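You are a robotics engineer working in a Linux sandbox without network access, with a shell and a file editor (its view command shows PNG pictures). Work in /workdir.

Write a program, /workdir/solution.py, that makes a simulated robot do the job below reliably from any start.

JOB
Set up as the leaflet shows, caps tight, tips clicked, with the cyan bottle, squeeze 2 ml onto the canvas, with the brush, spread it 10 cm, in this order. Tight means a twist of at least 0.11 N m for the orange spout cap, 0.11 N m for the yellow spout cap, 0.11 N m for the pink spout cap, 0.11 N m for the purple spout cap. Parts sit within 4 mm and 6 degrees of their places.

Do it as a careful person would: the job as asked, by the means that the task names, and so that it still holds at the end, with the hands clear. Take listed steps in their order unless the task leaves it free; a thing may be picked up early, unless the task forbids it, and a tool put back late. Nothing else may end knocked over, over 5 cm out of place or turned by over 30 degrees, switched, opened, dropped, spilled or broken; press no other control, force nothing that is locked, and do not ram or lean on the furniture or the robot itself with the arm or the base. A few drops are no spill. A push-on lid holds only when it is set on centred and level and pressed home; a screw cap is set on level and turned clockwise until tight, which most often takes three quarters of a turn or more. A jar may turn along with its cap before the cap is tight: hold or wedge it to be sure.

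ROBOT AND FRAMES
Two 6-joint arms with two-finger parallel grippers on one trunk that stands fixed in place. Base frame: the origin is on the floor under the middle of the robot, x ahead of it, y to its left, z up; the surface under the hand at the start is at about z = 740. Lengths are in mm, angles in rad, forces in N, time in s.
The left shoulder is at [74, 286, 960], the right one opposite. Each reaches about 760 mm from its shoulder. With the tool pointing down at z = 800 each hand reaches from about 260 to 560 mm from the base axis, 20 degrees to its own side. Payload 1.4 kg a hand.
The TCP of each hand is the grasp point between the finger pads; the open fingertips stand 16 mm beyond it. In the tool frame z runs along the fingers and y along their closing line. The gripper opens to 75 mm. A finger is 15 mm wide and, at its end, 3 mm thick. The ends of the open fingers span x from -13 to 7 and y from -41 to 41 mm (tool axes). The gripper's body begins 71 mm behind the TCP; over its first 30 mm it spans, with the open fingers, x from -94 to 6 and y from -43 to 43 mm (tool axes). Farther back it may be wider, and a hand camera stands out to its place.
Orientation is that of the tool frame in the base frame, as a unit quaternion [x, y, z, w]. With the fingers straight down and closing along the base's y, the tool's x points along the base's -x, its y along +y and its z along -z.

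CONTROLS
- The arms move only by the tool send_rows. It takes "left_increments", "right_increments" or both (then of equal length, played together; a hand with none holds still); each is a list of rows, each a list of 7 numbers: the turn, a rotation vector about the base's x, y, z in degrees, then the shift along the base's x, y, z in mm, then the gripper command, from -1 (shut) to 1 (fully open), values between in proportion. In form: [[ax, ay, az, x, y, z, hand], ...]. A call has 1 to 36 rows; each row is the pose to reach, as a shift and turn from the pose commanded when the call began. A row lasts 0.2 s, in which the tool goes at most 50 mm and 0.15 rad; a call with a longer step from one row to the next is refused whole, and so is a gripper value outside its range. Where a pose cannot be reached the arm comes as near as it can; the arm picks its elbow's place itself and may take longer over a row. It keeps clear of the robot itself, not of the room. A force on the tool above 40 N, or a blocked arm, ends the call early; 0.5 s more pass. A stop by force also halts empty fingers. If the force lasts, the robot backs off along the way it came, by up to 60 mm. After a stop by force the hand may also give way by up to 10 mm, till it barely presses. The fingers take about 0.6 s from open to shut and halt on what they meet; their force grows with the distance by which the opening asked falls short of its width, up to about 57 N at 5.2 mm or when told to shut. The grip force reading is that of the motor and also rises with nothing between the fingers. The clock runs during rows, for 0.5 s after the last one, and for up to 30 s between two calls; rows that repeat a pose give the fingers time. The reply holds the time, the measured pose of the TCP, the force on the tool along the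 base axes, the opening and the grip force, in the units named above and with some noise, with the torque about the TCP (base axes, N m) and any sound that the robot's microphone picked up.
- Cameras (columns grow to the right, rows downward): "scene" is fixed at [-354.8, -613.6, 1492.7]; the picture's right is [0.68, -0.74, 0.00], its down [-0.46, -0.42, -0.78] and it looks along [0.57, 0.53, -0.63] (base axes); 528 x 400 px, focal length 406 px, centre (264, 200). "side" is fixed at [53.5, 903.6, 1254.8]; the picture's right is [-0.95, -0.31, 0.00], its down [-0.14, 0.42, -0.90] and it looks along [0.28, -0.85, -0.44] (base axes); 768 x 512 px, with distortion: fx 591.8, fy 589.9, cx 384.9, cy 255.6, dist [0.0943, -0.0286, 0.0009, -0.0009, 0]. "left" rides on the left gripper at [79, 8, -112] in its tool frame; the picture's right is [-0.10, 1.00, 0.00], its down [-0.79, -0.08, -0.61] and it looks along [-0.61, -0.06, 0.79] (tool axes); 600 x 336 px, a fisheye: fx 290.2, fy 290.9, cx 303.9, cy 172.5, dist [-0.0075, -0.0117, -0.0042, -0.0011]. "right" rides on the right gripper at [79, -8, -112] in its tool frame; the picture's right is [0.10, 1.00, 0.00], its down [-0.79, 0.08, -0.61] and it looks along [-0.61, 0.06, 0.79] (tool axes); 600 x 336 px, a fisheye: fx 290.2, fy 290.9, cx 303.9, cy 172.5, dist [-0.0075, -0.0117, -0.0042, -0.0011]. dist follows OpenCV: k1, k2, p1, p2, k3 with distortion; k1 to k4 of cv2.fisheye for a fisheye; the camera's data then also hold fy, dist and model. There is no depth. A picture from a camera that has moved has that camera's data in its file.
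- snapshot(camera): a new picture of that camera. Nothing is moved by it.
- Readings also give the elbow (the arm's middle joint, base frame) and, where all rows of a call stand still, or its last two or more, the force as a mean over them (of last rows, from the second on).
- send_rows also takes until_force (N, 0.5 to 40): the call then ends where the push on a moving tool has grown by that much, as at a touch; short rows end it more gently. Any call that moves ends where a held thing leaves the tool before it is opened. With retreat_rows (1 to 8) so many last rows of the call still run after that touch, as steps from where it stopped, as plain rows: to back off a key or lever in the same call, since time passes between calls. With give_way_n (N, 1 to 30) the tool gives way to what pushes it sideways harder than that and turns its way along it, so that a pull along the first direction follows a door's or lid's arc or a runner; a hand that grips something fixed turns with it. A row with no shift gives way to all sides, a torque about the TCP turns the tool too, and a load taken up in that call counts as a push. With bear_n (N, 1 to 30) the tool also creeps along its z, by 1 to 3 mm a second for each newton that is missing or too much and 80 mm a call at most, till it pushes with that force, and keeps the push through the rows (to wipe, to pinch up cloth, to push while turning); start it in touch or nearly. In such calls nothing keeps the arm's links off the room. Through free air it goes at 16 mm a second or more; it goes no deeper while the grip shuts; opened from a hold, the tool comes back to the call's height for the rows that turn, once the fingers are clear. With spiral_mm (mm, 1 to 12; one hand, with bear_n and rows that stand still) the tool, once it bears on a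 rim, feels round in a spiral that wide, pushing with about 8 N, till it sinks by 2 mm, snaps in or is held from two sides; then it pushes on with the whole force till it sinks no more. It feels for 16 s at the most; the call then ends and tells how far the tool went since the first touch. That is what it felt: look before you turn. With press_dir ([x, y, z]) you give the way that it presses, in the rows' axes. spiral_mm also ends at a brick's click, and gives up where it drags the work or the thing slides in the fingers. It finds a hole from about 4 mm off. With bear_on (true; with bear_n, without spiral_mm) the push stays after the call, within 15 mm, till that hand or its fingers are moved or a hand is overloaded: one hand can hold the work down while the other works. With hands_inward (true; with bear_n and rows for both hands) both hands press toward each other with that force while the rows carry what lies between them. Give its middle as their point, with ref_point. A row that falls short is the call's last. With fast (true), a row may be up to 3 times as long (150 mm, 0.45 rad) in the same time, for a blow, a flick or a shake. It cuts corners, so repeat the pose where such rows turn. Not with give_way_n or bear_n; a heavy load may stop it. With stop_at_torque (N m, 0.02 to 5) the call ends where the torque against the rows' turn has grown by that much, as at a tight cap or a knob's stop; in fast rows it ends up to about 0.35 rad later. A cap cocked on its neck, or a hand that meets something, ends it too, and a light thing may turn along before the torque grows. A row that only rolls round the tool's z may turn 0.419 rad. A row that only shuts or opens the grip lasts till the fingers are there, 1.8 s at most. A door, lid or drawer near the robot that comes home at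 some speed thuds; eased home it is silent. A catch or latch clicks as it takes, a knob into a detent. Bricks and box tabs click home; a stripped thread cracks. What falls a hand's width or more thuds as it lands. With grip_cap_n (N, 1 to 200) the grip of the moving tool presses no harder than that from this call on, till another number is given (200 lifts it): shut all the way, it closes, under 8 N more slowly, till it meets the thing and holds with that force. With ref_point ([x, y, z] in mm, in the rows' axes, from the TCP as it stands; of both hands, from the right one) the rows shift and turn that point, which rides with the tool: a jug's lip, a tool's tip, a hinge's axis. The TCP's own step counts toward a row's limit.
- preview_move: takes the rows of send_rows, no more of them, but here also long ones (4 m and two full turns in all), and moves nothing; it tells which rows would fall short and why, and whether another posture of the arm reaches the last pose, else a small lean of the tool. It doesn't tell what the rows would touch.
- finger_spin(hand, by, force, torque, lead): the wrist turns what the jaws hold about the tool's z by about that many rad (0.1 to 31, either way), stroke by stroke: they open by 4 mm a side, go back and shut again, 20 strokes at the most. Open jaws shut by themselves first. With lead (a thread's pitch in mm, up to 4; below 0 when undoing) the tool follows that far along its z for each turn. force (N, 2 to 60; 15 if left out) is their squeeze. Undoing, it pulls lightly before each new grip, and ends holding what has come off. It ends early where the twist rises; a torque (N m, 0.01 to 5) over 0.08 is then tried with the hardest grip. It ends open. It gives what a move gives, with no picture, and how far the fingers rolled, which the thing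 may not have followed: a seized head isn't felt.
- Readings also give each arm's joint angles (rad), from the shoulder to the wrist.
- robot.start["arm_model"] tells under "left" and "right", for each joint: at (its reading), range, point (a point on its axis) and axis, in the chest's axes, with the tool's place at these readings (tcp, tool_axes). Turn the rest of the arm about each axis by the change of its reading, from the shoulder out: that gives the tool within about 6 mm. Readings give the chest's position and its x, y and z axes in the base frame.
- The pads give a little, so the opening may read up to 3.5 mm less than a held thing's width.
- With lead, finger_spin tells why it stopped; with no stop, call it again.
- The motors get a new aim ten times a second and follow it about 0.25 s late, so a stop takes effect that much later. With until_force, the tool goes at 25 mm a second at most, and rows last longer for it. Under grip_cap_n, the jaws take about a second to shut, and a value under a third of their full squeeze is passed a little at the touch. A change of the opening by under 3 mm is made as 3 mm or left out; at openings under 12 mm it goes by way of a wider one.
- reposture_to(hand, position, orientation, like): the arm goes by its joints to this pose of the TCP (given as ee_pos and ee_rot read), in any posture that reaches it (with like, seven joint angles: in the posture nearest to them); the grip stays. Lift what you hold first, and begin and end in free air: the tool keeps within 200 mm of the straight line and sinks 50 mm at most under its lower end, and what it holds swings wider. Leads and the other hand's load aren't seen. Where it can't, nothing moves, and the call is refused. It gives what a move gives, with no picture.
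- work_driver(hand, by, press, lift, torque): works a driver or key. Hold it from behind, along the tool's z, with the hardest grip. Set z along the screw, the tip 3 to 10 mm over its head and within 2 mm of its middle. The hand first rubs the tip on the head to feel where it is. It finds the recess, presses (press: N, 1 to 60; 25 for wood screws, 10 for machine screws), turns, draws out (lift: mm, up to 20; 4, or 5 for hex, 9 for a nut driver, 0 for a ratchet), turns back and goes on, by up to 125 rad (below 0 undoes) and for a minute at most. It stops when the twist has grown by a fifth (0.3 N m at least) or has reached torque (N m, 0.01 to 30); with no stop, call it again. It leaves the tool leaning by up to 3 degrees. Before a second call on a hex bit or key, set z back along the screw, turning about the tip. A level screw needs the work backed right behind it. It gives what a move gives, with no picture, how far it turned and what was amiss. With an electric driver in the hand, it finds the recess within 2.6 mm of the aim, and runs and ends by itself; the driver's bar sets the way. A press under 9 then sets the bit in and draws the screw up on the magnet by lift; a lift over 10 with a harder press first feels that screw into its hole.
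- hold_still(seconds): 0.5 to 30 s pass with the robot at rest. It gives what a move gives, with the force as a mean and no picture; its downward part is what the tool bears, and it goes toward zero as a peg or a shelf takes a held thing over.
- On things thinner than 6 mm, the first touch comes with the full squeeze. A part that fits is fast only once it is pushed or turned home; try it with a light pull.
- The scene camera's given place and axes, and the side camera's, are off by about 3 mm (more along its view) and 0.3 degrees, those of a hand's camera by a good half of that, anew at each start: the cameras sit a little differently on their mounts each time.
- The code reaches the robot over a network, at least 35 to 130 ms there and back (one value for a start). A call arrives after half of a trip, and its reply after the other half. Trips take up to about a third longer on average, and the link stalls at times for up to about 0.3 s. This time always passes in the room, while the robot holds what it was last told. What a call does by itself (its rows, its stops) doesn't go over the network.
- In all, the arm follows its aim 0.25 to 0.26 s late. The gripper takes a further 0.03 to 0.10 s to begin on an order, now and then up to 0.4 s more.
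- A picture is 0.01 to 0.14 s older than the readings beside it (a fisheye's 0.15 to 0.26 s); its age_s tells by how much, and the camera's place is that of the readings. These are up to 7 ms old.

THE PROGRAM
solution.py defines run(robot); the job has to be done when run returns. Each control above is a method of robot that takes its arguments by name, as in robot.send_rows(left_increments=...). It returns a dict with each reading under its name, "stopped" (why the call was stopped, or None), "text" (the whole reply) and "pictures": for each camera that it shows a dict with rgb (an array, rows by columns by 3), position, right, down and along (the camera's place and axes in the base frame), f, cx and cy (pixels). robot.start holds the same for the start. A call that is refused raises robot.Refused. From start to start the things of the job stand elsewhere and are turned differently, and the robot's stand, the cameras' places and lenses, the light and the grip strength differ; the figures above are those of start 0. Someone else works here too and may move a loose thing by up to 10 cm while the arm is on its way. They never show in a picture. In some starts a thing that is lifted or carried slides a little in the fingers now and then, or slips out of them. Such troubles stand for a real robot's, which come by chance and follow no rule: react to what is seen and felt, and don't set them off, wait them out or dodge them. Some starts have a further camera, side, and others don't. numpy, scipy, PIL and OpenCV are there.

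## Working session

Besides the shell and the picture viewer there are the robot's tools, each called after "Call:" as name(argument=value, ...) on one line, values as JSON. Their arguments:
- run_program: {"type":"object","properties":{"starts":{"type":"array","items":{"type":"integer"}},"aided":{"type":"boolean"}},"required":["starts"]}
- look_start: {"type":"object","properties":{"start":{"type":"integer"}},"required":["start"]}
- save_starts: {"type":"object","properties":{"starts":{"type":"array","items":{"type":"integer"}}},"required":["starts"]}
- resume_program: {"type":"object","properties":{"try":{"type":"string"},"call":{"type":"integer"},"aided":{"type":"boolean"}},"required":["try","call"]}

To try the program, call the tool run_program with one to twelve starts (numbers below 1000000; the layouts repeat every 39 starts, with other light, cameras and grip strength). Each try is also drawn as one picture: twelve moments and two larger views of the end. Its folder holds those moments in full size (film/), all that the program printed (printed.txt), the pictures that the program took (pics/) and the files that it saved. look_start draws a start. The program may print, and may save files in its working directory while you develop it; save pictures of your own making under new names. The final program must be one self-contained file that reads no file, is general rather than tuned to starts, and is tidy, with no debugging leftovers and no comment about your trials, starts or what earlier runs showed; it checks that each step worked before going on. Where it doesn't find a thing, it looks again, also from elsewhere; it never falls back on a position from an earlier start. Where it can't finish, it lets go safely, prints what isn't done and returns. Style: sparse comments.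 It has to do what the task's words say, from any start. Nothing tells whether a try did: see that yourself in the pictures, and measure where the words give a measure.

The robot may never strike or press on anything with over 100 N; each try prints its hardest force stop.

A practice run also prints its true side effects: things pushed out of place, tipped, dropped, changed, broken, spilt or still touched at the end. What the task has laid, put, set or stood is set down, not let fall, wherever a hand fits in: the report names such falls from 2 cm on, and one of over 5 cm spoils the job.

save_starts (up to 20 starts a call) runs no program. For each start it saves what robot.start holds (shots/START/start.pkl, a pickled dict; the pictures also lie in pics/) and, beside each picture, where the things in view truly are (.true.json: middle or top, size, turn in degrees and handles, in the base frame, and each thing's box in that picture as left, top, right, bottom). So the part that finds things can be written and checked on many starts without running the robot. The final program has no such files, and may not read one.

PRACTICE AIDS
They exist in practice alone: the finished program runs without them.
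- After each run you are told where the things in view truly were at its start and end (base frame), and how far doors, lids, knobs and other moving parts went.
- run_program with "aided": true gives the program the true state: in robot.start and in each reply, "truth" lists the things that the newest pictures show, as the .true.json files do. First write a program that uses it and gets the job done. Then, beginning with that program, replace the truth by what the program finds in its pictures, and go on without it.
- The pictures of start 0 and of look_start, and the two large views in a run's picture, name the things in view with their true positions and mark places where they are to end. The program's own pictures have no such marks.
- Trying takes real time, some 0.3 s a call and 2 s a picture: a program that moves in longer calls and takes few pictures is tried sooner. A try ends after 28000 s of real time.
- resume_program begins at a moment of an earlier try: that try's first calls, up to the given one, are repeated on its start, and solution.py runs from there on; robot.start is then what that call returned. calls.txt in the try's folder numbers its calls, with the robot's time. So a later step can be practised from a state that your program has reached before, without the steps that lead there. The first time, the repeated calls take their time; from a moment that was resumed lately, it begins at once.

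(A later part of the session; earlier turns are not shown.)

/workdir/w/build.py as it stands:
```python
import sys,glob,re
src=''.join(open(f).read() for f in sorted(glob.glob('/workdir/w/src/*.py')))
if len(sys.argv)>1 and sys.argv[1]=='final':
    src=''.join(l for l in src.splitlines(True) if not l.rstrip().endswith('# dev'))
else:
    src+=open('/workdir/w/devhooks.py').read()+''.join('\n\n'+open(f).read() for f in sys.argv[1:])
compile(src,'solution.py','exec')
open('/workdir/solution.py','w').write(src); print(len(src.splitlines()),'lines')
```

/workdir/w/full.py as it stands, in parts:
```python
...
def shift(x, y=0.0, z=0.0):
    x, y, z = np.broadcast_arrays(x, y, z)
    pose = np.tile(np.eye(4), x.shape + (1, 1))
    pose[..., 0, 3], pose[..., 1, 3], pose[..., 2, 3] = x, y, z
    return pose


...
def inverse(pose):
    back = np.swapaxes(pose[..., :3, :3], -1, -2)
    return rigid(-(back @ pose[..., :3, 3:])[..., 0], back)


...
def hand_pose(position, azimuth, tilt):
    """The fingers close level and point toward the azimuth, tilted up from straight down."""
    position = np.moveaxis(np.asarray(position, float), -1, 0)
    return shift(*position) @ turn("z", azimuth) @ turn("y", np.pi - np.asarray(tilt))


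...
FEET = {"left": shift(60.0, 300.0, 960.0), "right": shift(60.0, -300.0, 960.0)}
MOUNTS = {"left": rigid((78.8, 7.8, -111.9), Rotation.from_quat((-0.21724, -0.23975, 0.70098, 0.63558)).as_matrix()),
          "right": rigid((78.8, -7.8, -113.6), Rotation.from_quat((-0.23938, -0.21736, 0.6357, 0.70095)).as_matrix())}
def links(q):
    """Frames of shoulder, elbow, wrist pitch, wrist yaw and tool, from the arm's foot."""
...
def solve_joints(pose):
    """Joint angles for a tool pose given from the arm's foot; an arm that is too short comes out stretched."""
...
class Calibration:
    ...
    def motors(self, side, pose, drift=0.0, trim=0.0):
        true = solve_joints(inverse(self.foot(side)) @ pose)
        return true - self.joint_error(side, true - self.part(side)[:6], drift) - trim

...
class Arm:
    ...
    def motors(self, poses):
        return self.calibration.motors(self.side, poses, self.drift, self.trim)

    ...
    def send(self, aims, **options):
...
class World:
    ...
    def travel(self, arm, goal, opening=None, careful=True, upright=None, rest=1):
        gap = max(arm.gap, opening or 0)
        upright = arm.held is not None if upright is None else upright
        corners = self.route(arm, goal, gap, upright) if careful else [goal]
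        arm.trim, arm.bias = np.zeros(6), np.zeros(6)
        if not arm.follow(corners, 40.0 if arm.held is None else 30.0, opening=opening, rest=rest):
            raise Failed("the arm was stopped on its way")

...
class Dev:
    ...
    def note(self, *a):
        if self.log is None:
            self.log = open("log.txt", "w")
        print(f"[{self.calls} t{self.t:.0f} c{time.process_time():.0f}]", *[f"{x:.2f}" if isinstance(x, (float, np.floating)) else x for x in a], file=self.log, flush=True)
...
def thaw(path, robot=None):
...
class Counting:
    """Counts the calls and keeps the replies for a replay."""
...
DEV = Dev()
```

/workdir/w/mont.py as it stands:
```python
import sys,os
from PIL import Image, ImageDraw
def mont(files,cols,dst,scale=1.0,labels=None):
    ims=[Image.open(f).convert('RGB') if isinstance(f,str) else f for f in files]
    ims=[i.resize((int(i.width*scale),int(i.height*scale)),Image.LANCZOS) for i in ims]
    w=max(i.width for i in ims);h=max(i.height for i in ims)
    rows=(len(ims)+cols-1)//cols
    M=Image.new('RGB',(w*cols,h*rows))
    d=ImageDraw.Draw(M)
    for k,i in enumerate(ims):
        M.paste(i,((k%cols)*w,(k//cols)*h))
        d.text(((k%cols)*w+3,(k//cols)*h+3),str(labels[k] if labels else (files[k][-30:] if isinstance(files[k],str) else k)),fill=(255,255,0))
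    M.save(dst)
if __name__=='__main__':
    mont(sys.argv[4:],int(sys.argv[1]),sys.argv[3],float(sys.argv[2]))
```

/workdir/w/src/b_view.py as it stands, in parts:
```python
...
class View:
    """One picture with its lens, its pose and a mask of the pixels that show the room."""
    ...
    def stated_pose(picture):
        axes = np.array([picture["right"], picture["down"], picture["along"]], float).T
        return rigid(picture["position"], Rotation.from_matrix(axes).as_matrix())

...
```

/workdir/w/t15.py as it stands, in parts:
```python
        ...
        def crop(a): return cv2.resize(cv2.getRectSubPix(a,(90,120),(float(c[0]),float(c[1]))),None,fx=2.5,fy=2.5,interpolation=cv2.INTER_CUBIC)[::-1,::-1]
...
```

```bash
cd /workdir/runs/009_start1; ls v; python /workdir/w/mont.py 3 0.62 /workdir/w/a.png $(ls v/* | head -15)
```

```text
013.jpg
014.jpg
015.jpg
016.jpg
017.jpg
019.jpg
020.jpg
021.jpg
022.jpg
023.jpg
025.jpg
026.jpg
027.jpg
028.jpg
029.jpg
031.jpg
032.jpg
033.jpg
034.jpg
035.jpg
```

View /workdir/w/a.png

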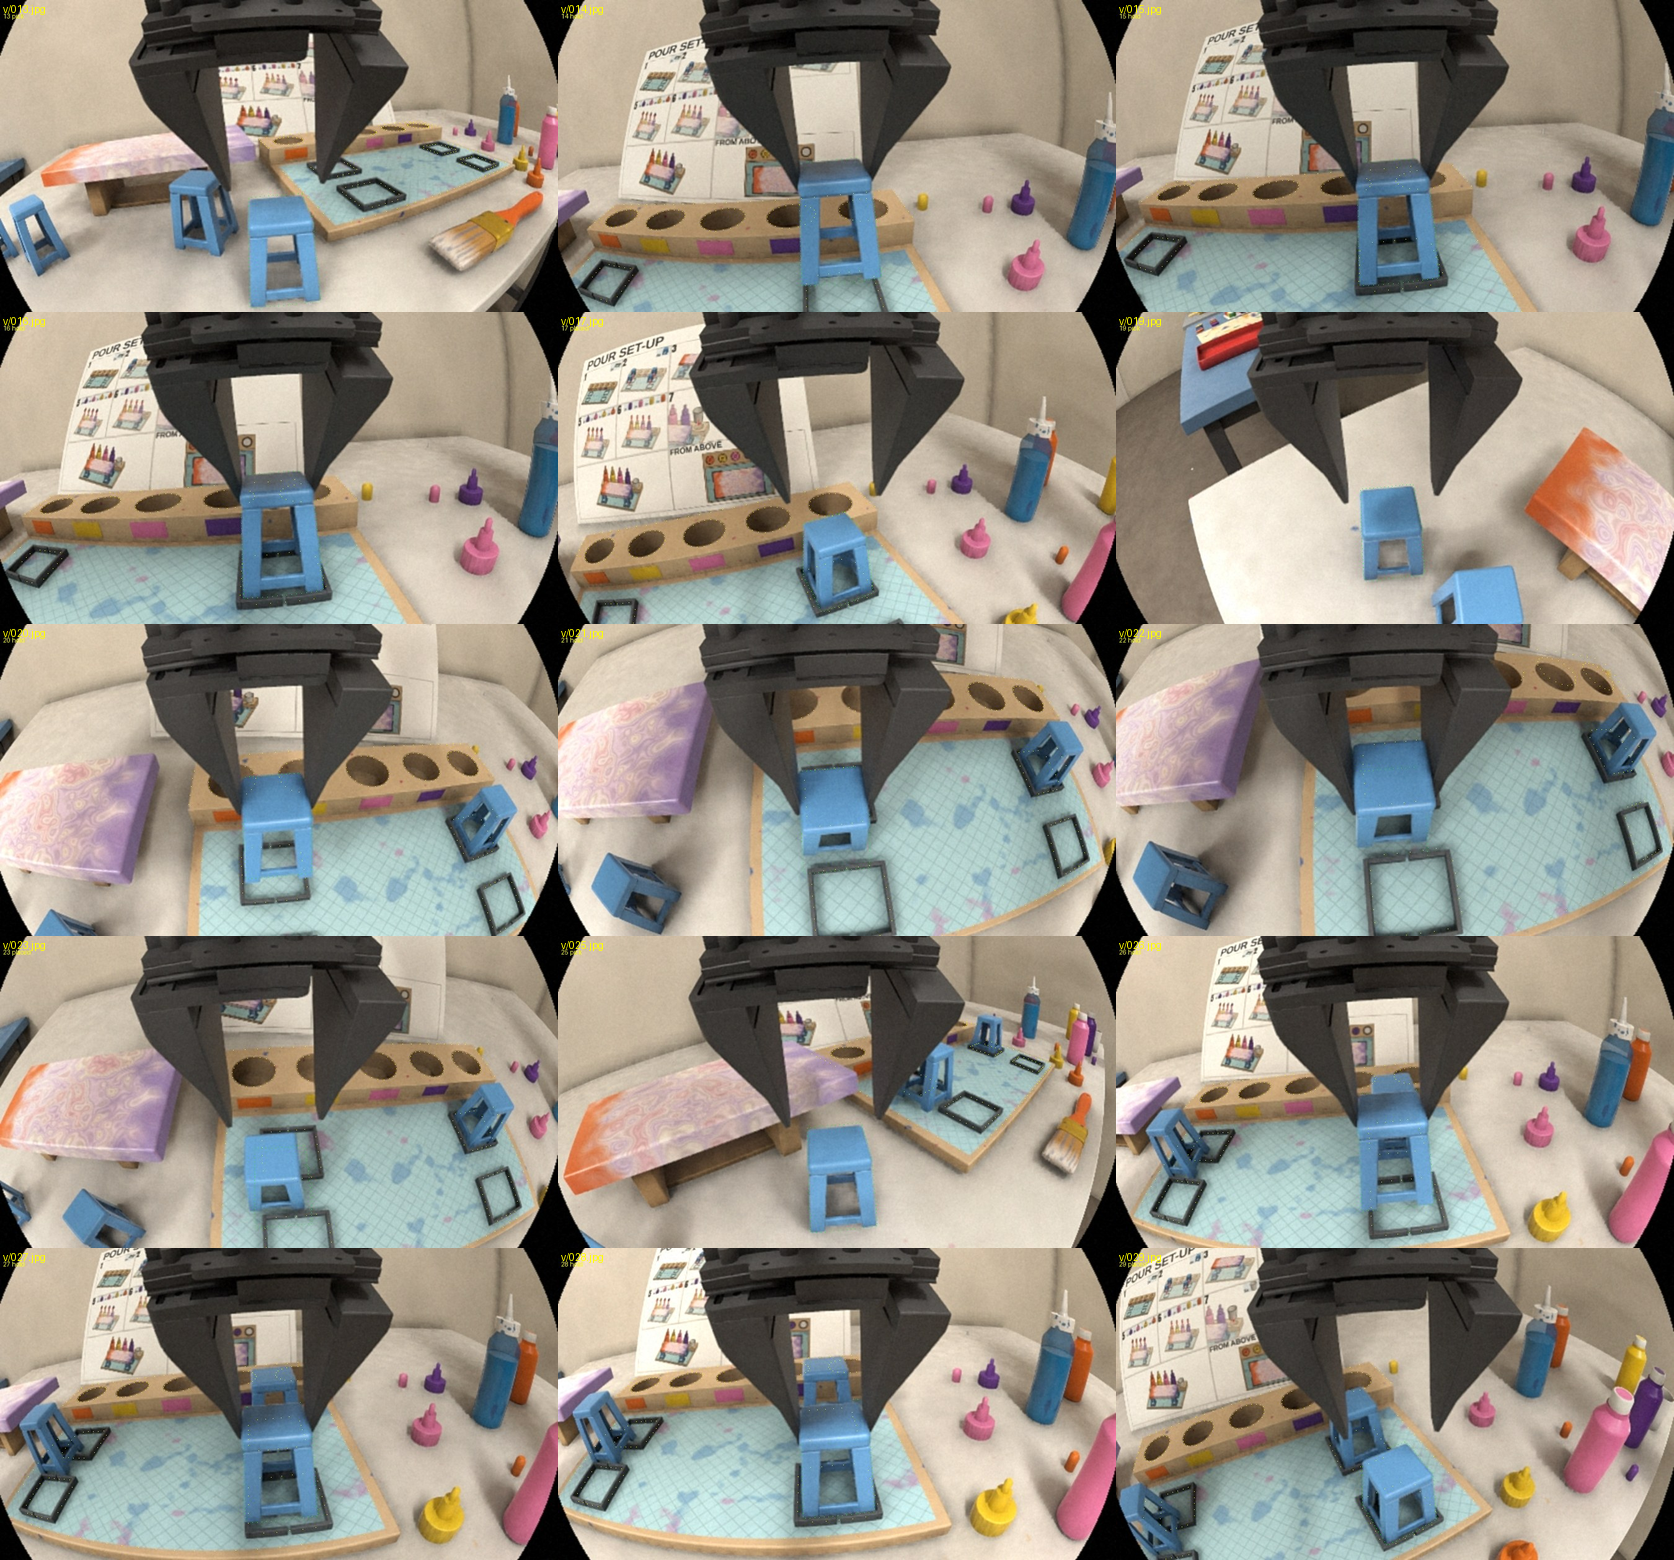

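```bash
cd /workdir/w; cat > x3.py <<'E'
def run(robot):
    w = thaw("/workdir/runs/008_start1/state_survey.pkl", Counting(robot)); w.__class__ = Hands
    arm = w.arms[0]; rng = np.random.default_rng(0); out = []
    F = np.array([4.5, 11, 11, 9, 5, 4.5]) * 1e-3
    def measure():
        p = w.robot.snapshot(camera="left")["pictures"]["left"]
        return solve_joints(inverse(FEET["left"]) @ View.stated_pose(p) @ inverse(MOUNTS["left"]))
    for k, pose in enumerate([hand_pose((440, 150, 900), -0.3, 0.2), hand_pose((610, 50, 900), -0.4, 0.8)]):
        q0 = arm.motors(pose); w.travel(arm, q0, careful=False)
        def trial(name, aims, q):
            arm.send(aims); rq = arm.q.copy(); m = measure()
            e = (inverse(FEET["left"]) * 0 + links(m)[-1] - links(q)[-1])[:3, 3]
            out.append((k, name, q, m, rq)); DEV.note("T", k, name, ((m - q) * 1000).round(1), e, ((rq - m) * 1000).round(1))
        for a, n, period in ((2, 14, 2), (3.5, 14, 2), (2, 20, 4)):
            for i in range(4):
                q = q0 + rng.uniform(-4e-3, 4e-3, 6)
                sign = np.where(np.arange(n) % period < period / 2, 1, -1) * (1, -1)[i % 2]
                amp = np.linspace(a, 0.3, n) * sign
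                trial(f"dither{a}_{period}", [q + rng.choice([-1, 1], 6) * 0.025] * 2 + list(q + amp[:, None] * F * (1, 1, -1, 1, 1, 1)) + [q], q)
        off = np.array([15, 30, -30, 30, 20, 20]) * 1e-3
        for name, shares in (("quick", [0.6, 0.25, 0.05, 0]), ("slow", np.linspace(1, 0, 13)[1:])):
            for i in range(5):
                q = q0 + rng.uniform(-4e-3, 4e-3, 6)
                trial(name, [q - off] * 4 + [q - off * s for s in shares], q)
    pickle.dump(out, open("id.pkl", "wb"))
E
python build.py x3.py
```

```text
1447 lines
```

Call:
resume_program(try="008_start1", call=26)

```text
start 1: the program ran to its end; ended at 229 s after 90 calls; force stops 0; side effects: none; picture: runs/010_start1/film.png
truly, at the start (base frame, mm): stool riser middle [427.0, 491.0, 770.0], turned -129.0 degrees; stool riser middle [424.0, 570.0, 770.0], turned 57.0 degrees; stool riser middle [367.0, 272.0, 770.0], turned 168.0 degrees; stool riser middle [440.0, 320.0, 770.0], turned 60.0 degrees; canvas middle [560.0, 385.0, 799.0], turned -90.0 degrees; short orange bottle middle [548.0, -437.0, 795.0], turned -68.0 degrees; short yellow bottle middle [400.0, -487.0, 795.0], turned -136.0 degrees; short pink bottle middle [364.0, -237.0, 795.0], turned -160.0 degrees; short purple bottle middle [344.0, -370.0, 795.0], turned -87.0 degrees; small drip cup middle [323.0, -457.0, 770.0], turned 76.0 degrees; orange spout cap middle [346.0, -111.0, 760.0], turned -173.0 degrees; orange spout tip middle [419.0, -281.0, 749.0], turned 124.0 degrees; yellow spout cap middle [399.0, -161.0, 760.0], turned 172.0 degrees; yellow spout tip middle [659.0, -169.0, 749.0], turned 133.0 degrees; pink spout cap middle [503.0, -207.0, 760.0], turned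 29.0 degrees; pink spout tip middle [625.0, -245.0, 749.0], turned -27.0 degrees
truly, at the end (base frame, mm): stool riser middle [427.0, 491.0, 770.0], turned -129.0 degrees; stool riser middle [424.0, 570.0, 770.0], turned 57.0 degrees; stool riser middle [367.0, 272.0, 770.0], turned 168.0 degrees; stool riser middle [440.0, 320.0, 770.0], turned 60.0 degrees; canvas middle [560.0, 385.0, 799.0], turned -90.0 degrees; short orange bottle middle [548.0, -437.0, 795.0], turned -68.0 degrees; short yellow bottle middle [400.0, -487.0, 795.0], turned -136.0 degrees; short pink bottle middle [364.0, -237.0, 795.0], turned -160.0 degrees; short purple bottle middle [344.0, -370.0, 795.0], turned -87.0 degrees; small drip cup middle [323.0, -457.0, 770.0], turned 76.0 degrees; orange spout cap middle [346.0, -111.0, 760.0], turned -173.0 degrees; orange spout tip middle [419.0, -281.0, 749.0], turned 124.0 degrees; yellow spout cap middle [399.0, -161.0, 760.0], turned 172.0 degrees; yellow spout tip middle [659.0, -169.0, 749.0], turned 133.0 degrees; pink spout cap middle [503.0, -207.0, 760.0], turned 29.0 degrees; pink spout tip middle [625.0, -245.0, 749.0], turned -27.0 degrees
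```

```bash
cd /workdir/runs/010_start1; grep " T " log.txt | grep -v sent | cut -d' ' -f5-
```

```text
0 dither2_2 [ 3.6  2.5  2.2 -0.9  1.2  0.7] [ 0.07  1.77 -1.5 ] [-0.5  2.2 -3.2  3.2 -0.9  1.2]
0 dither2_2 [ 2.3 -0.7  1.7  0.  -0.3 -0. ] [-0.11  1.   -0.15] [-2.4  1.6 -1.9  1.6  1.8 -1.7]
0 dither2_2 [ 0.3 -1.8  3.2 -2.2  2.8 -2.9] [-0.09  0.5  -0.1 ] [-0.6  1.9 -3.   2.   0.4  1. ]
0 dither2_2 [ 2.   0.6  2.2  0.3 -0.3 -0.1] [-0.41  0.94 -0.75] [-0.   0.9 -2.4  2.3  0.3 -0.7]
0 dither3.5_2 [ 1.  -3.   4.7 -1.9  1.8  2.4] [-0.36  0.98  0.01] [-1.   1.1 -1.6  1.7 -0.8 -0.2]
0 dither3.5_2 [ 2.8 -0.8  1.9  1.9 -0.3  2.8] [-0.48  1.45 -0.17] [-1.9  1.7 -1.7  0.4  2.1  0. ]
0 dither3.5_2 [ 4.1 -0.6  5.8 -1.9 -3.5  2. ] [-0.67  1.47 -1.2 ] [ 0.2  0.7 -0.1 -0.1 -0.1 -1.4]
0 dither3.5_2 [ 1.5  2.   0.2 -0.5 -0.9  2.4] [ 0.15  0.55 -0.81] [-1.8  0.4 -0.6 -0.2  0.4  0.1]
0 dither2_4 [ 0.7  0.3  5.5 -1.4  0.6 -0.4] [-1.04  0.77 -1.44] [-1.   1.7 -1.4  0.7 -0.3 -1.5]
0 dither2_4 [-0.4 -3.5  6.1 -3.6  1.9 -2.5] [-0.61  0.28 -0.18] [-2.   0.6 -0.8  0.3  1.2 -0.3]
0 dither2_4 [ 1.  -3.6  3.6 -1.5  0.7 -2. ] [-0.27  0.56  0.5 ] [-2.4 -0.3 -0.5  0.4 -0.  -0.5]
0 dither2_4 [ 2.6 -1.1  4.4 -2.  -1.5  0. ] [-0.37  0.97 -0.65] [-2.2 -0.6  0.4 -0.6  1.  -2.4]
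0 quick [ 0.6 -1.4 -0.4 -2.4 -3.7 -1.1] [ 0.59 -0.67  0.65] [-1.1  0.3 -0.6  1.   0.3 -0.6]
0 quick [-1.5 -7.2  3.7 -5.1 -6.5 -0.4] [-0.03 -1.8   1.82] [-1.4  1.7 -2.   1.8  0.2 -0.4]
0 quick [ 0.7 -9.6  8.2 -8.5 -6.7 -5.5] [-0.07 -1.13  1.64] [-1.3 -0.2  1.9 -1.2  1.2 -0.1]
0 quick [ 1.  -6.9  3.9 -2.9 -5.2 -2.5] [-0.21 -0.56  1.68] [-1.6  0.3 -0.4 -0.2 -0.2 -1.1]
0 quick [-2.6 -6.6  2.4 -2.2  0.6 -1.5] [-0.13 -1.03  1.94] [-1.   1.6 -1.6  0.7 -0.7  0.4]
0 slow [ 0.4 -4.5 -0.8 -1.5 -2.2  0.4] [ 0.73 -0.46  1.92] [-4.7  2.  -1.6  0.5  1.7 -1.1]
0 slow [ -0.4 -11.4  10.2 -10.8  -6.6  -4. ] [-0.13 -1.5   1.82] [-1.3  0.7 -1.   0.5  0.2 -1. ]
0 slow [-0.4 -7.3  5.7 -4.6 -2.9 -6.5] [-0.4  -0.85  1.38] [-0.7  1.  -0.8  0.  -0.   0.3]
0 slow [-3.2 -7.5  4.6 -2.2 -3.5 -2.8] [-1.03 -1.73  1.74] [-0.8  2.8 -3.9  2.9  0.9 -0.5]
0 slow [  0.2 -13.9  12.8 -10.7  -6.5  -4.1] [-0.62 -1.04  2.14] [-1.6  1.5 -1.6  1.7  0.3 -0.2]
1 dither2_2 [ 0.5 -2.3  3.7  0.4  1.4  0. ] [-0.54  0.83 -0.14] [-0.4  4.1 -8.8  6.5 -1.3  0.7]
1 dither2_2 [ 1.2 -1.   5.9 -1.7  0.5  0.3] [-0.6   1.17 -1.43] [-1.   3.1 -6.9  5.2  0.6  1.1]
1 dither2_2 [ 1.4 -0.5 10.3 -7.9 -1.   1. ] [-0.49  0.99 -2.6 ] [-0.9  4.5 -9.4  6.9  0.3 -1.1]
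1 dither2_2 [  1.8  -2.   15.  -11.7  -1.4   0.6] [-0.65  1.26 -3.02] [-1.   4.1 -8.7  5.3  0.1  0.1]
1 dither3.5_2 [ 1.  -2.1  5.2  0.3 -3.8  2. ] [-1.04  0.53 -0.82] [-1.1  2.  -4.7  4.5  1.2 -0. ]
1 dither3.5_2 [ 0.4 -3.9  6.  -2.2 -1.  -0.1] [-0.64  0.39  0.28] [ 2.4  0.5 -1.5  0.3 -1.5  1. ]
1 dither3.5_2 [-0.3 -1.3  2.  -1.1 -1.1  0.4] [-0.3  -0.26  0.14] [-0.4  1.3 -2.9  2.5 -0.5  0.2]
1 dither3.5_2 [ 2.5 -1.7  1.   3.3 -2.3 -1.1] [-0.29  1.32  0.14] [-1.1  3.2 -5.8  2.5  0.5  0.1]
1 dither2_4 [ 1.4  2.5  2.8  1.1 -2.1  2. ] [-0.74  0.95 -2.68] [-0.8  1.9 -4.2  3.  -1.   0.9]
1 dither2_4 [ 0.9 -1.  12.9 -7.  -0.5  1.9] [-1.25  1.11 -3.39] [-1.   2.6 -5.6  3.8  0.3 -0.8]
1 dither2_4 [ 2.2 -3.5 15.1 -7.8 -1.6  0.2] [-1.26  1.74 -2.73] [-0.5  0.8 -0.3 -0.9 -0.4  1. ]
1 dither2_4 [ 1.7 -3.8  8.3 -5.2  0.2  0.2] [-0.19  1.27 -0.3 ] [-1.1  2.7 -4.5  3.1  0.   0. ]
1 quick [ -2.3 -12.4  13.  -10.2  -1.7  -4.6] [-1.02 -1.58  3.55] [-0.8  3.  -5.9  4.6  1.   0.5]
1 quick [-1.5 -8.9  6.8 -4.8 -2.9 -3.6] [-0.74 -1.38  3.16] [-0.7  3.7 -7.1  4.6 -1.5  0.8]
1 quick [ -1.3 -15.8  17.3 -10.9  -3.7  -5.5] [-1.57 -1.09  4.02] [-0.6  2.3 -3.5  1.6 -0.4  0.4]
1 quick [-2.5 -9.9  4.1 -2.  -1.2 -2.7] [-0.72 -1.66  4.45] [-1.4  2.  -5.4  3.5  1.4 -0.4]
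1 quick [ -1.4 -16.1  15.7 -12.7  -5.9  -2.5] [-0.97 -1.65  5.02] [-1.9  1.2 -1.6  0.9  2.8 -1.8]
1 slow [ -0.7 -14.2  14.4  -9.5  -4.7  -0.4] [-1.07 -0.85  3.99] [-1.1  2.5 -4.3  2.   0.1  2.1]
1 slow [ -3.5 -17.9  23.7 -16.1  -0.   -6.6] [-2.21 -1.63  3.43] [ 1.6  3.8 -6.3  3.8 -2.6  0.9]
1 slow [-2.7 -7.   4.5 -4.2 -1.2 -3.1] [-0.61 -1.87  2.9 ] [-2.2  3.1 -6.   5.5 -1.   2.2]
1 slow [ -1.4 -12.8  12.8  -8.9  -3.2  -6.4] [-1.14 -1.3   3.65] [-2.   2.2 -3.6  0.8  2.3  0. ]
1 slow [  0.1 -12.9  11.7  -7.3  -3.9   0.9] [-0.72 -0.29  3.96] [-1.5  3.7 -7.3  5.   2.7  0.3]
```

```bash
cd /workdir/runs/009_start1; grep -E "down|placed riser|hold|refit" log.txt | cut -c1-170 | tail -22; python - <<'E'
from PIL import Image
import sys; sys.path.insert(0,'/workdir/w')
from mont import mont
ims=[Image.open(f'v/{n}.jpg').crop(b) for n,b in (('016',(340,240,600,500)),('017',(330,280,590,504)),('028',(330,240,590,500)),('029',(330,220,590,500)),('034',(320,220,580,480)),('035',(320,240,580,500)))]
mont(ims,3,'/workdir/w/a.png',2)
E
```

```text
[64 t112 c2] hold riser 0.84 59.00 [-4.44  0.02  2.95 -0.08 -5.55 -0.11] [0.57 0.19 0.88 0.23 0.57 0.25]
[66 t114 c2] hold riser 0.57 56.00 [-2.96 -0.26 -1.51  0.26 -0.51  0.04] [0.71 0.21 0.6  0.24 0.69 0.27]
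[72 t122 c3] down [-33.31   8.25 -24.01   2.25   8.8    0.07]
[73 t122 c3] hold riser 0.25 59.00 [ 0.12  1.15 -0.22 -0.26  0.03 -0.05] [0.97 0.33 0.7  0.28 0.7  0.3 ]
[77 t130 c3] refit riser 0.27 80.00 [0. 0. 0. 0. 0. 0.] [4. 4.]
[77 t130 c3] placed riser [-43.17  10.78   0.     0.     0.     0.29]
[79 t133 c3] refit riser 0.79 73.00 [-0.36 -2.95 -0.04  0.   -0.   -3.57] [0.47 0.38]
[81 t137 c3] refit riser 0.99 80.00 [ 0.48  0.69 -0.03 -0.01  0.    0.26] [0.48 0.4 ]
[91 t156 c4] hold riser 0.85 64.00 [ 0.08  0.13  2.03  0.05  0.11 -0.03] [0.81 0.19 0.65 0.19 1.08 0.27]
[93 t158 c4] hold riser 0.89 65.00 [-0.1  -0.07  0.54 -0.   -0.11  0.05] [0.57 0.19 0.41 0.18 0.58 0.28]
[99 t164 c4] down [ 0.24 -0.15 -1.62 -0.15  0.01  0.18]
[100 t164 c4] hold riser 0.90 63.00 [-3.57  0.05  0.74 -0.1  -1.65  0.12] [0.6  0.21 0.42 0.2  0.59 0.29]
[104 t170 c5] refit riser 0.90 71.00 [-3.    0.5  -0.12 -0.01 -0.    0.3 ] [0.49 0.35]
[104 t170 c5] placed riser [ 0.44  0.04 -0.12 -0.01 -0.    0.46]
[106 t175 c5] refit riser 0.89 73.00 [-0.57 -2.66 -0.04  0.01 -0.   -0.24] [1.09 1.08]
[108 t177 c5] refit riser 0.99 80.00 [-0.26  0.33 -0.08  0.01  0.    0.93] [0.78 0.79]
[118 t194 c5] hold riser 0.75 60.00 [-0.09  0.31  1.99 -0.05 -0.7   0.13] [0.57 0.19 0.85 0.21 0.71 0.26]
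[120 t196 c5] hold riser 0.83 60.00 [-0.05 -0.08  0.2  -0.05 -0.11  0.1 ] [0.41 0.17 0.51 0.19 0.45 0.24]
[126 t203 c5] down [-0.87 -0.42  2.89  0.14 -0.31 -0.47]
[127 t203 c6] hold riser 0.86 60.00 [-0.35  0.16  0.51 -0.23 -0.67 -0.  ] [0.41 0.19 0.51 0.23 0.45 0.26]
[131 t208 c6] refit riser 0.87 59.00 [-0.78 -0.53  0.01 -0.    0.   -0.32] [0.35 0.27]
[131 t208 c6] placed riser [-0.55 -0.22  0.01 -0.    0.   -0.74]
```

View /workdir/w/a.png

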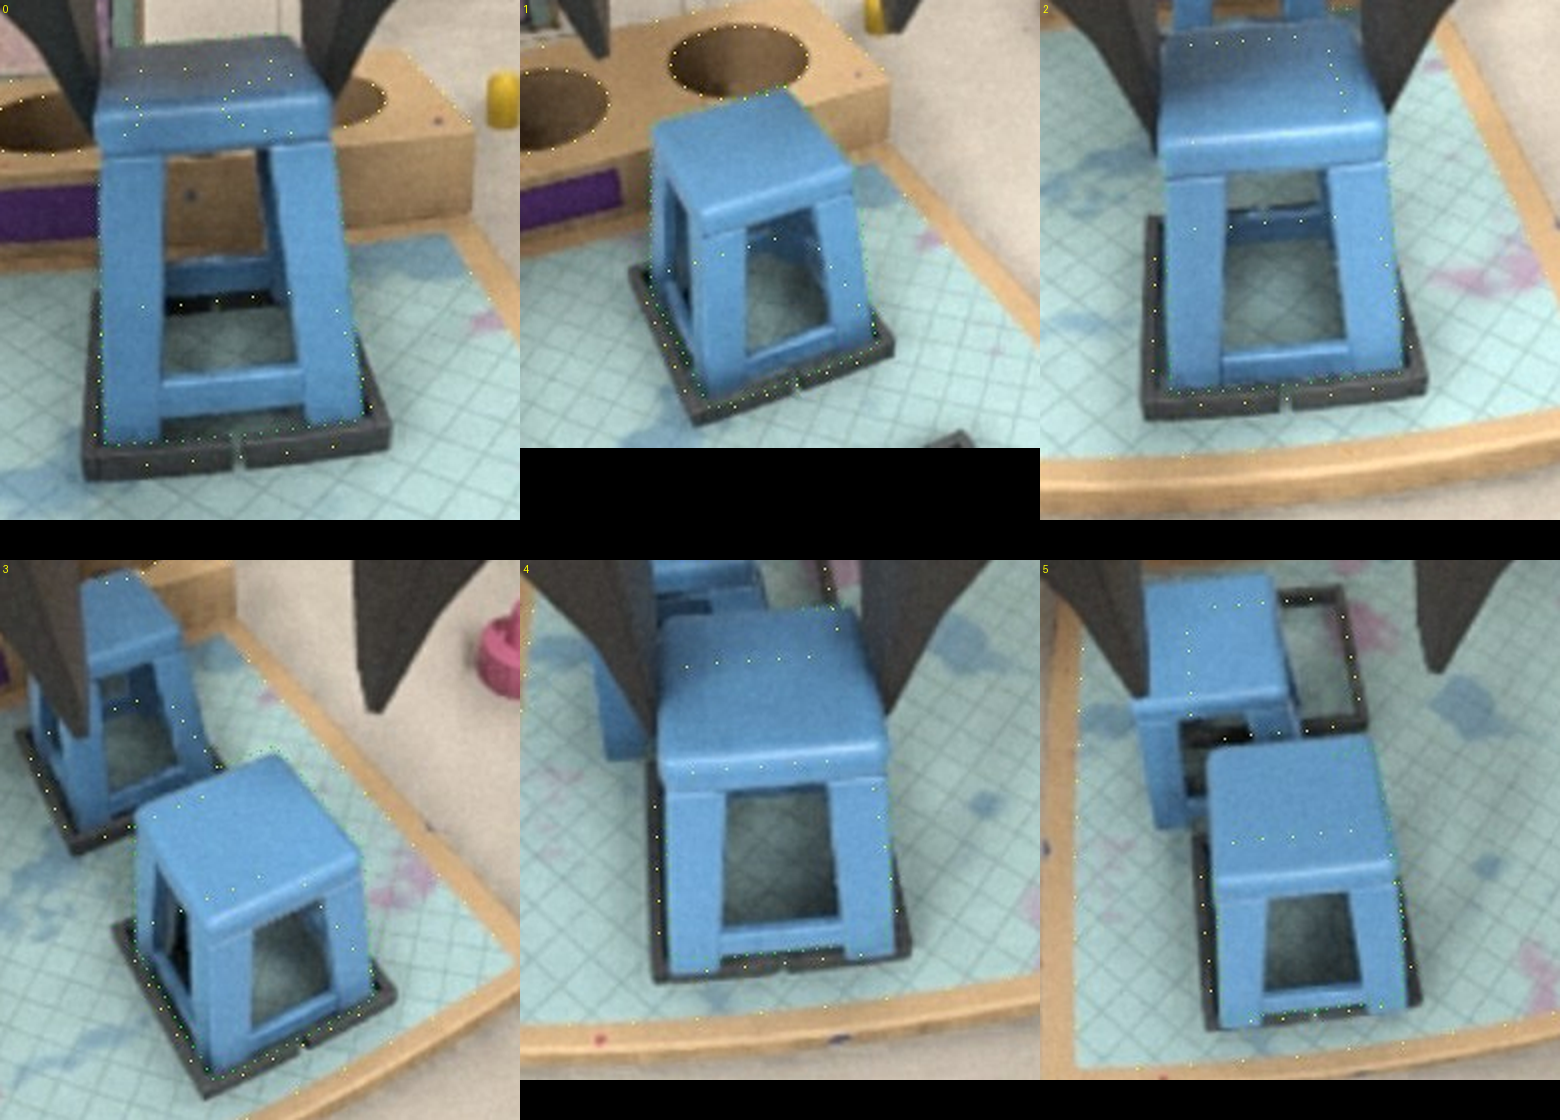

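```bash
cd /workdir/w; cat > x3.py <<'E'
def run(robot):
    w = thaw("/workdir/runs/008_start1/state_survey.pkl", Counting(robot)); w.__class__ = Hands
    arm = w.arms[0]; rng = np.random.default_rng(0); out = []
    F = np.array([4.5, 11, -11, 9, -5, 4.5]) * 1e-3
    def measure():
        p = w.robot.snapshot(camera="left")["pictures"]["left"]
        return solve_joints(inverse(FEET["left"]) @ View.stated_pose(p) @ inverse(MOUNTS["left"]))
    for k, pose in enumerate([hand_pose((440, 150, 900), -0.3, 0.2), hand_pose((610, 50, 900), -0.4, 0.8)]):
        q0 = arm.motors(pose); w.travel(arm, q0, careful=False)
        def trial(name, aims, q):
            arm.send(aims); m = measure()
            DEV.note("T", k, name, (links(m)[-1] - links(q)[-1])[:3, 3])
        alt = (-1.0) ** np.arange(40)
        for a in (0, 1.0, 1.4, 1.8, 2.4):
            for sign in (1, -1, 1, -1):
                path = arm.motors(shift(0, 0, -np.r_[np.zeros(11), np.arange(1, 7), 6]) @ pose @ shift(*rng.uniform(-1, 1, 3)))
                amp = np.r_[np.linspace(2.4, a, 11), np.full(6, a), 0] * alt[:18] * sign
                trial(f"a{a} {sign}", list(path + amp[:, None] * F), path[-1])
E
python build.py x3.py
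```

```text
1440 lines
```

Call:
resume_program(try="008_start1", call=26)

```text
start 1: the program ran to its end; ended at 231 s after 82 calls; force stops 0; side effects: none; picture: runs/011_start1/film.png
truly, at the start (base frame, mm): stool riser middle [427.0, 491.0, 770.0], turned -129.0 degrees; stool riser middle [424.0, 570.0, 770.0], turned 57.0 degrees; stool riser middle [367.0, 272.0, 770.0], turned 168.0 degrees; stool riser middle [440.0, 320.0, 770.0], turned 60.0 degrees; canvas middle [560.0, 385.0, 799.0], turned -90.0 degrees; short orange bottle middle [548.0, -437.0, 795.0], turned -68.0 degrees; short yellow bottle middle [400.0, -487.0, 795.0], turned -136.0 degrees; short pink bottle middle [364.0, -237.0, 795.0], turned -160.0 degrees; short purple bottle middle [344.0, -370.0, 795.0], turned -87.0 degrees; small drip cup middle [323.0, -457.0, 770.0], turned 76.0 degrees; orange spout cap middle [346.0, -111.0, 760.0], turned -173.0 degrees; orange spout tip middle [419.0, -281.0, 749.0], turned 124.0 degrees; yellow spout cap middle [399.0, -161.0, 760.0], turned 172.0 degrees; yellow spout tip middle [659.0, -169.0, 749.0], turned 133.0 degrees; pink spout cap middle [503.0, -207.0, 760.0], turned 29.0 degrees; pink spout tip middle [625.0, -245.0, 749.0], turned -27.0 degrees
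truly, at the end (base frame, mm): stool riser middle [427.0, 491.0, 770.0], turned -129.0 degrees; stool riser middle [424.0, 570.0, 770.0], turned 57.0 degrees; stool riser middle [367.0, 272.0, 770.0], turned 168.0 degrees; stool riser middle [440.0, 320.0, 770.0], turned 60.0 degrees; canvas middle [560.0, 385.0, 799.0], turned -90.0 degrees; short orange bottle middle [548.0, -437.0, 795.0], turned -68.0 degrees; short yellow bottle middle [400.0, -487.0, 795.0], turned -136.0 degrees; short pink bottle middle [364.0, -237.0, 795.0], turned -160.0 degrees; short purple bottle middle [344.0, -370.0, 795.0], turned -87.0 degrees; small drip cup middle [323.0, -457.0, 770.0], turned 76.0 degrees; orange spout cap middle [346.0, -111.0, 760.0], turned -173.0 degrees; orange spout tip middle [419.0, -281.0, 749.0], turned 124.0 degrees; yellow spout cap middle [399.0, -161.0, 760.0], turned 172.0 degrees; yellow spout tip middle [659.0, -169.0, 749.0], turned 133.0 degrees; pink spout cap middle [503.0, -207.0, 760.0], turned 29.0 degrees; pink spout tip middle [625.0, -245.0, 749.0], turned -27.0 degrees
```

```bash
cd /workdir/runs/011_start1; grep " T " log.txt | grep -v sent | cut -d' ' -f5- | paste - - - -
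```

```text
0 a0 1 [0.6  0.65 2.83]	0 a0 -1 [-0.16  0.73  2.26]	0 a0 1 [-0.02  0.96  2.86]	0 a0 -1 [-0.34 -0.09  3.17]
0 a1.0 1 [-0.06  0.89  1.  ]	0 a1.0 -1 [-0.78  1.33  1.78]	0 a1.0 1 [-0.35  0.67 -0.17]	0 a1.0 -1 [-1.07  1.2  -0.52]
0 a1.4 1 [0.37 0.52 0.49]	0 a1.4 -1 [-1.67  0.47 -0.08]	0 a1.4 1 [ 0.31  0.83 -1.11]	0 a1.4 -1 [-0.89  1.55 -0.85]
0 a1.8 1 [ 0.47  1.19 -1.36]	0 a1.8 -1 [-0.02  1.25  1.06]	0 a1.8 1 [-0.22  0.73 -2.61]	0 a1.8 -1 [-1.23  0.22  0.45]
0 a2.4 1 [ 0.47  0.4  -1.75]	0 a2.4 -1 [-0.34  0.88  1.04]	0 a2.4 1 [-0.1   0.39 -1.8 ]	0 a2.4 -1 [-0.71  1.52  0.16]
1 a0 1 [-0.66  1.4   1.47]	1 a0 -1 [-0.44  0.61  2.9 ]	1 a0 1 [-0.2   1.28  3.54]	1 a0 -1 [-0.43  0.87  2.87]
1 a1.0 1 [-0.73  1.26 -1.12]	1 a1.0 -1 [-0.8   1.73 -0.73]	1 a1.0 1 [0.47 1.32 0.91]	1 a1.0 -1 [-1.58  1.54 -1.35]
1 a1.4 1 [-0.46  0.73 -2.4 ]	1 a1.4 -1 [-0.31  0.55 -0.82]	1 a1.4 1 [-0.38  1.11  0.6 ]	1 a1.4 -1 [-0.27 -0.12  2.31]
1 a1.8 1 [-0.85  1.98 -2.97]	1 a1.8 -1 [-0.42  2.34  2.47]	1 a1.8 1 [ 0.16  1.52 -3.57]	1 a1.8 -1 [-0.06  1.99 -0.04]
1 a2.4 1 [-0.21  1.22 -3.78]	1 a2.4 -1 [-1.85  1.68  0.23]	1 a2.4 1 [-0.14  2.4  -2.65]	1 a2.4 -1 [-0.27  1.07  1.65]
```

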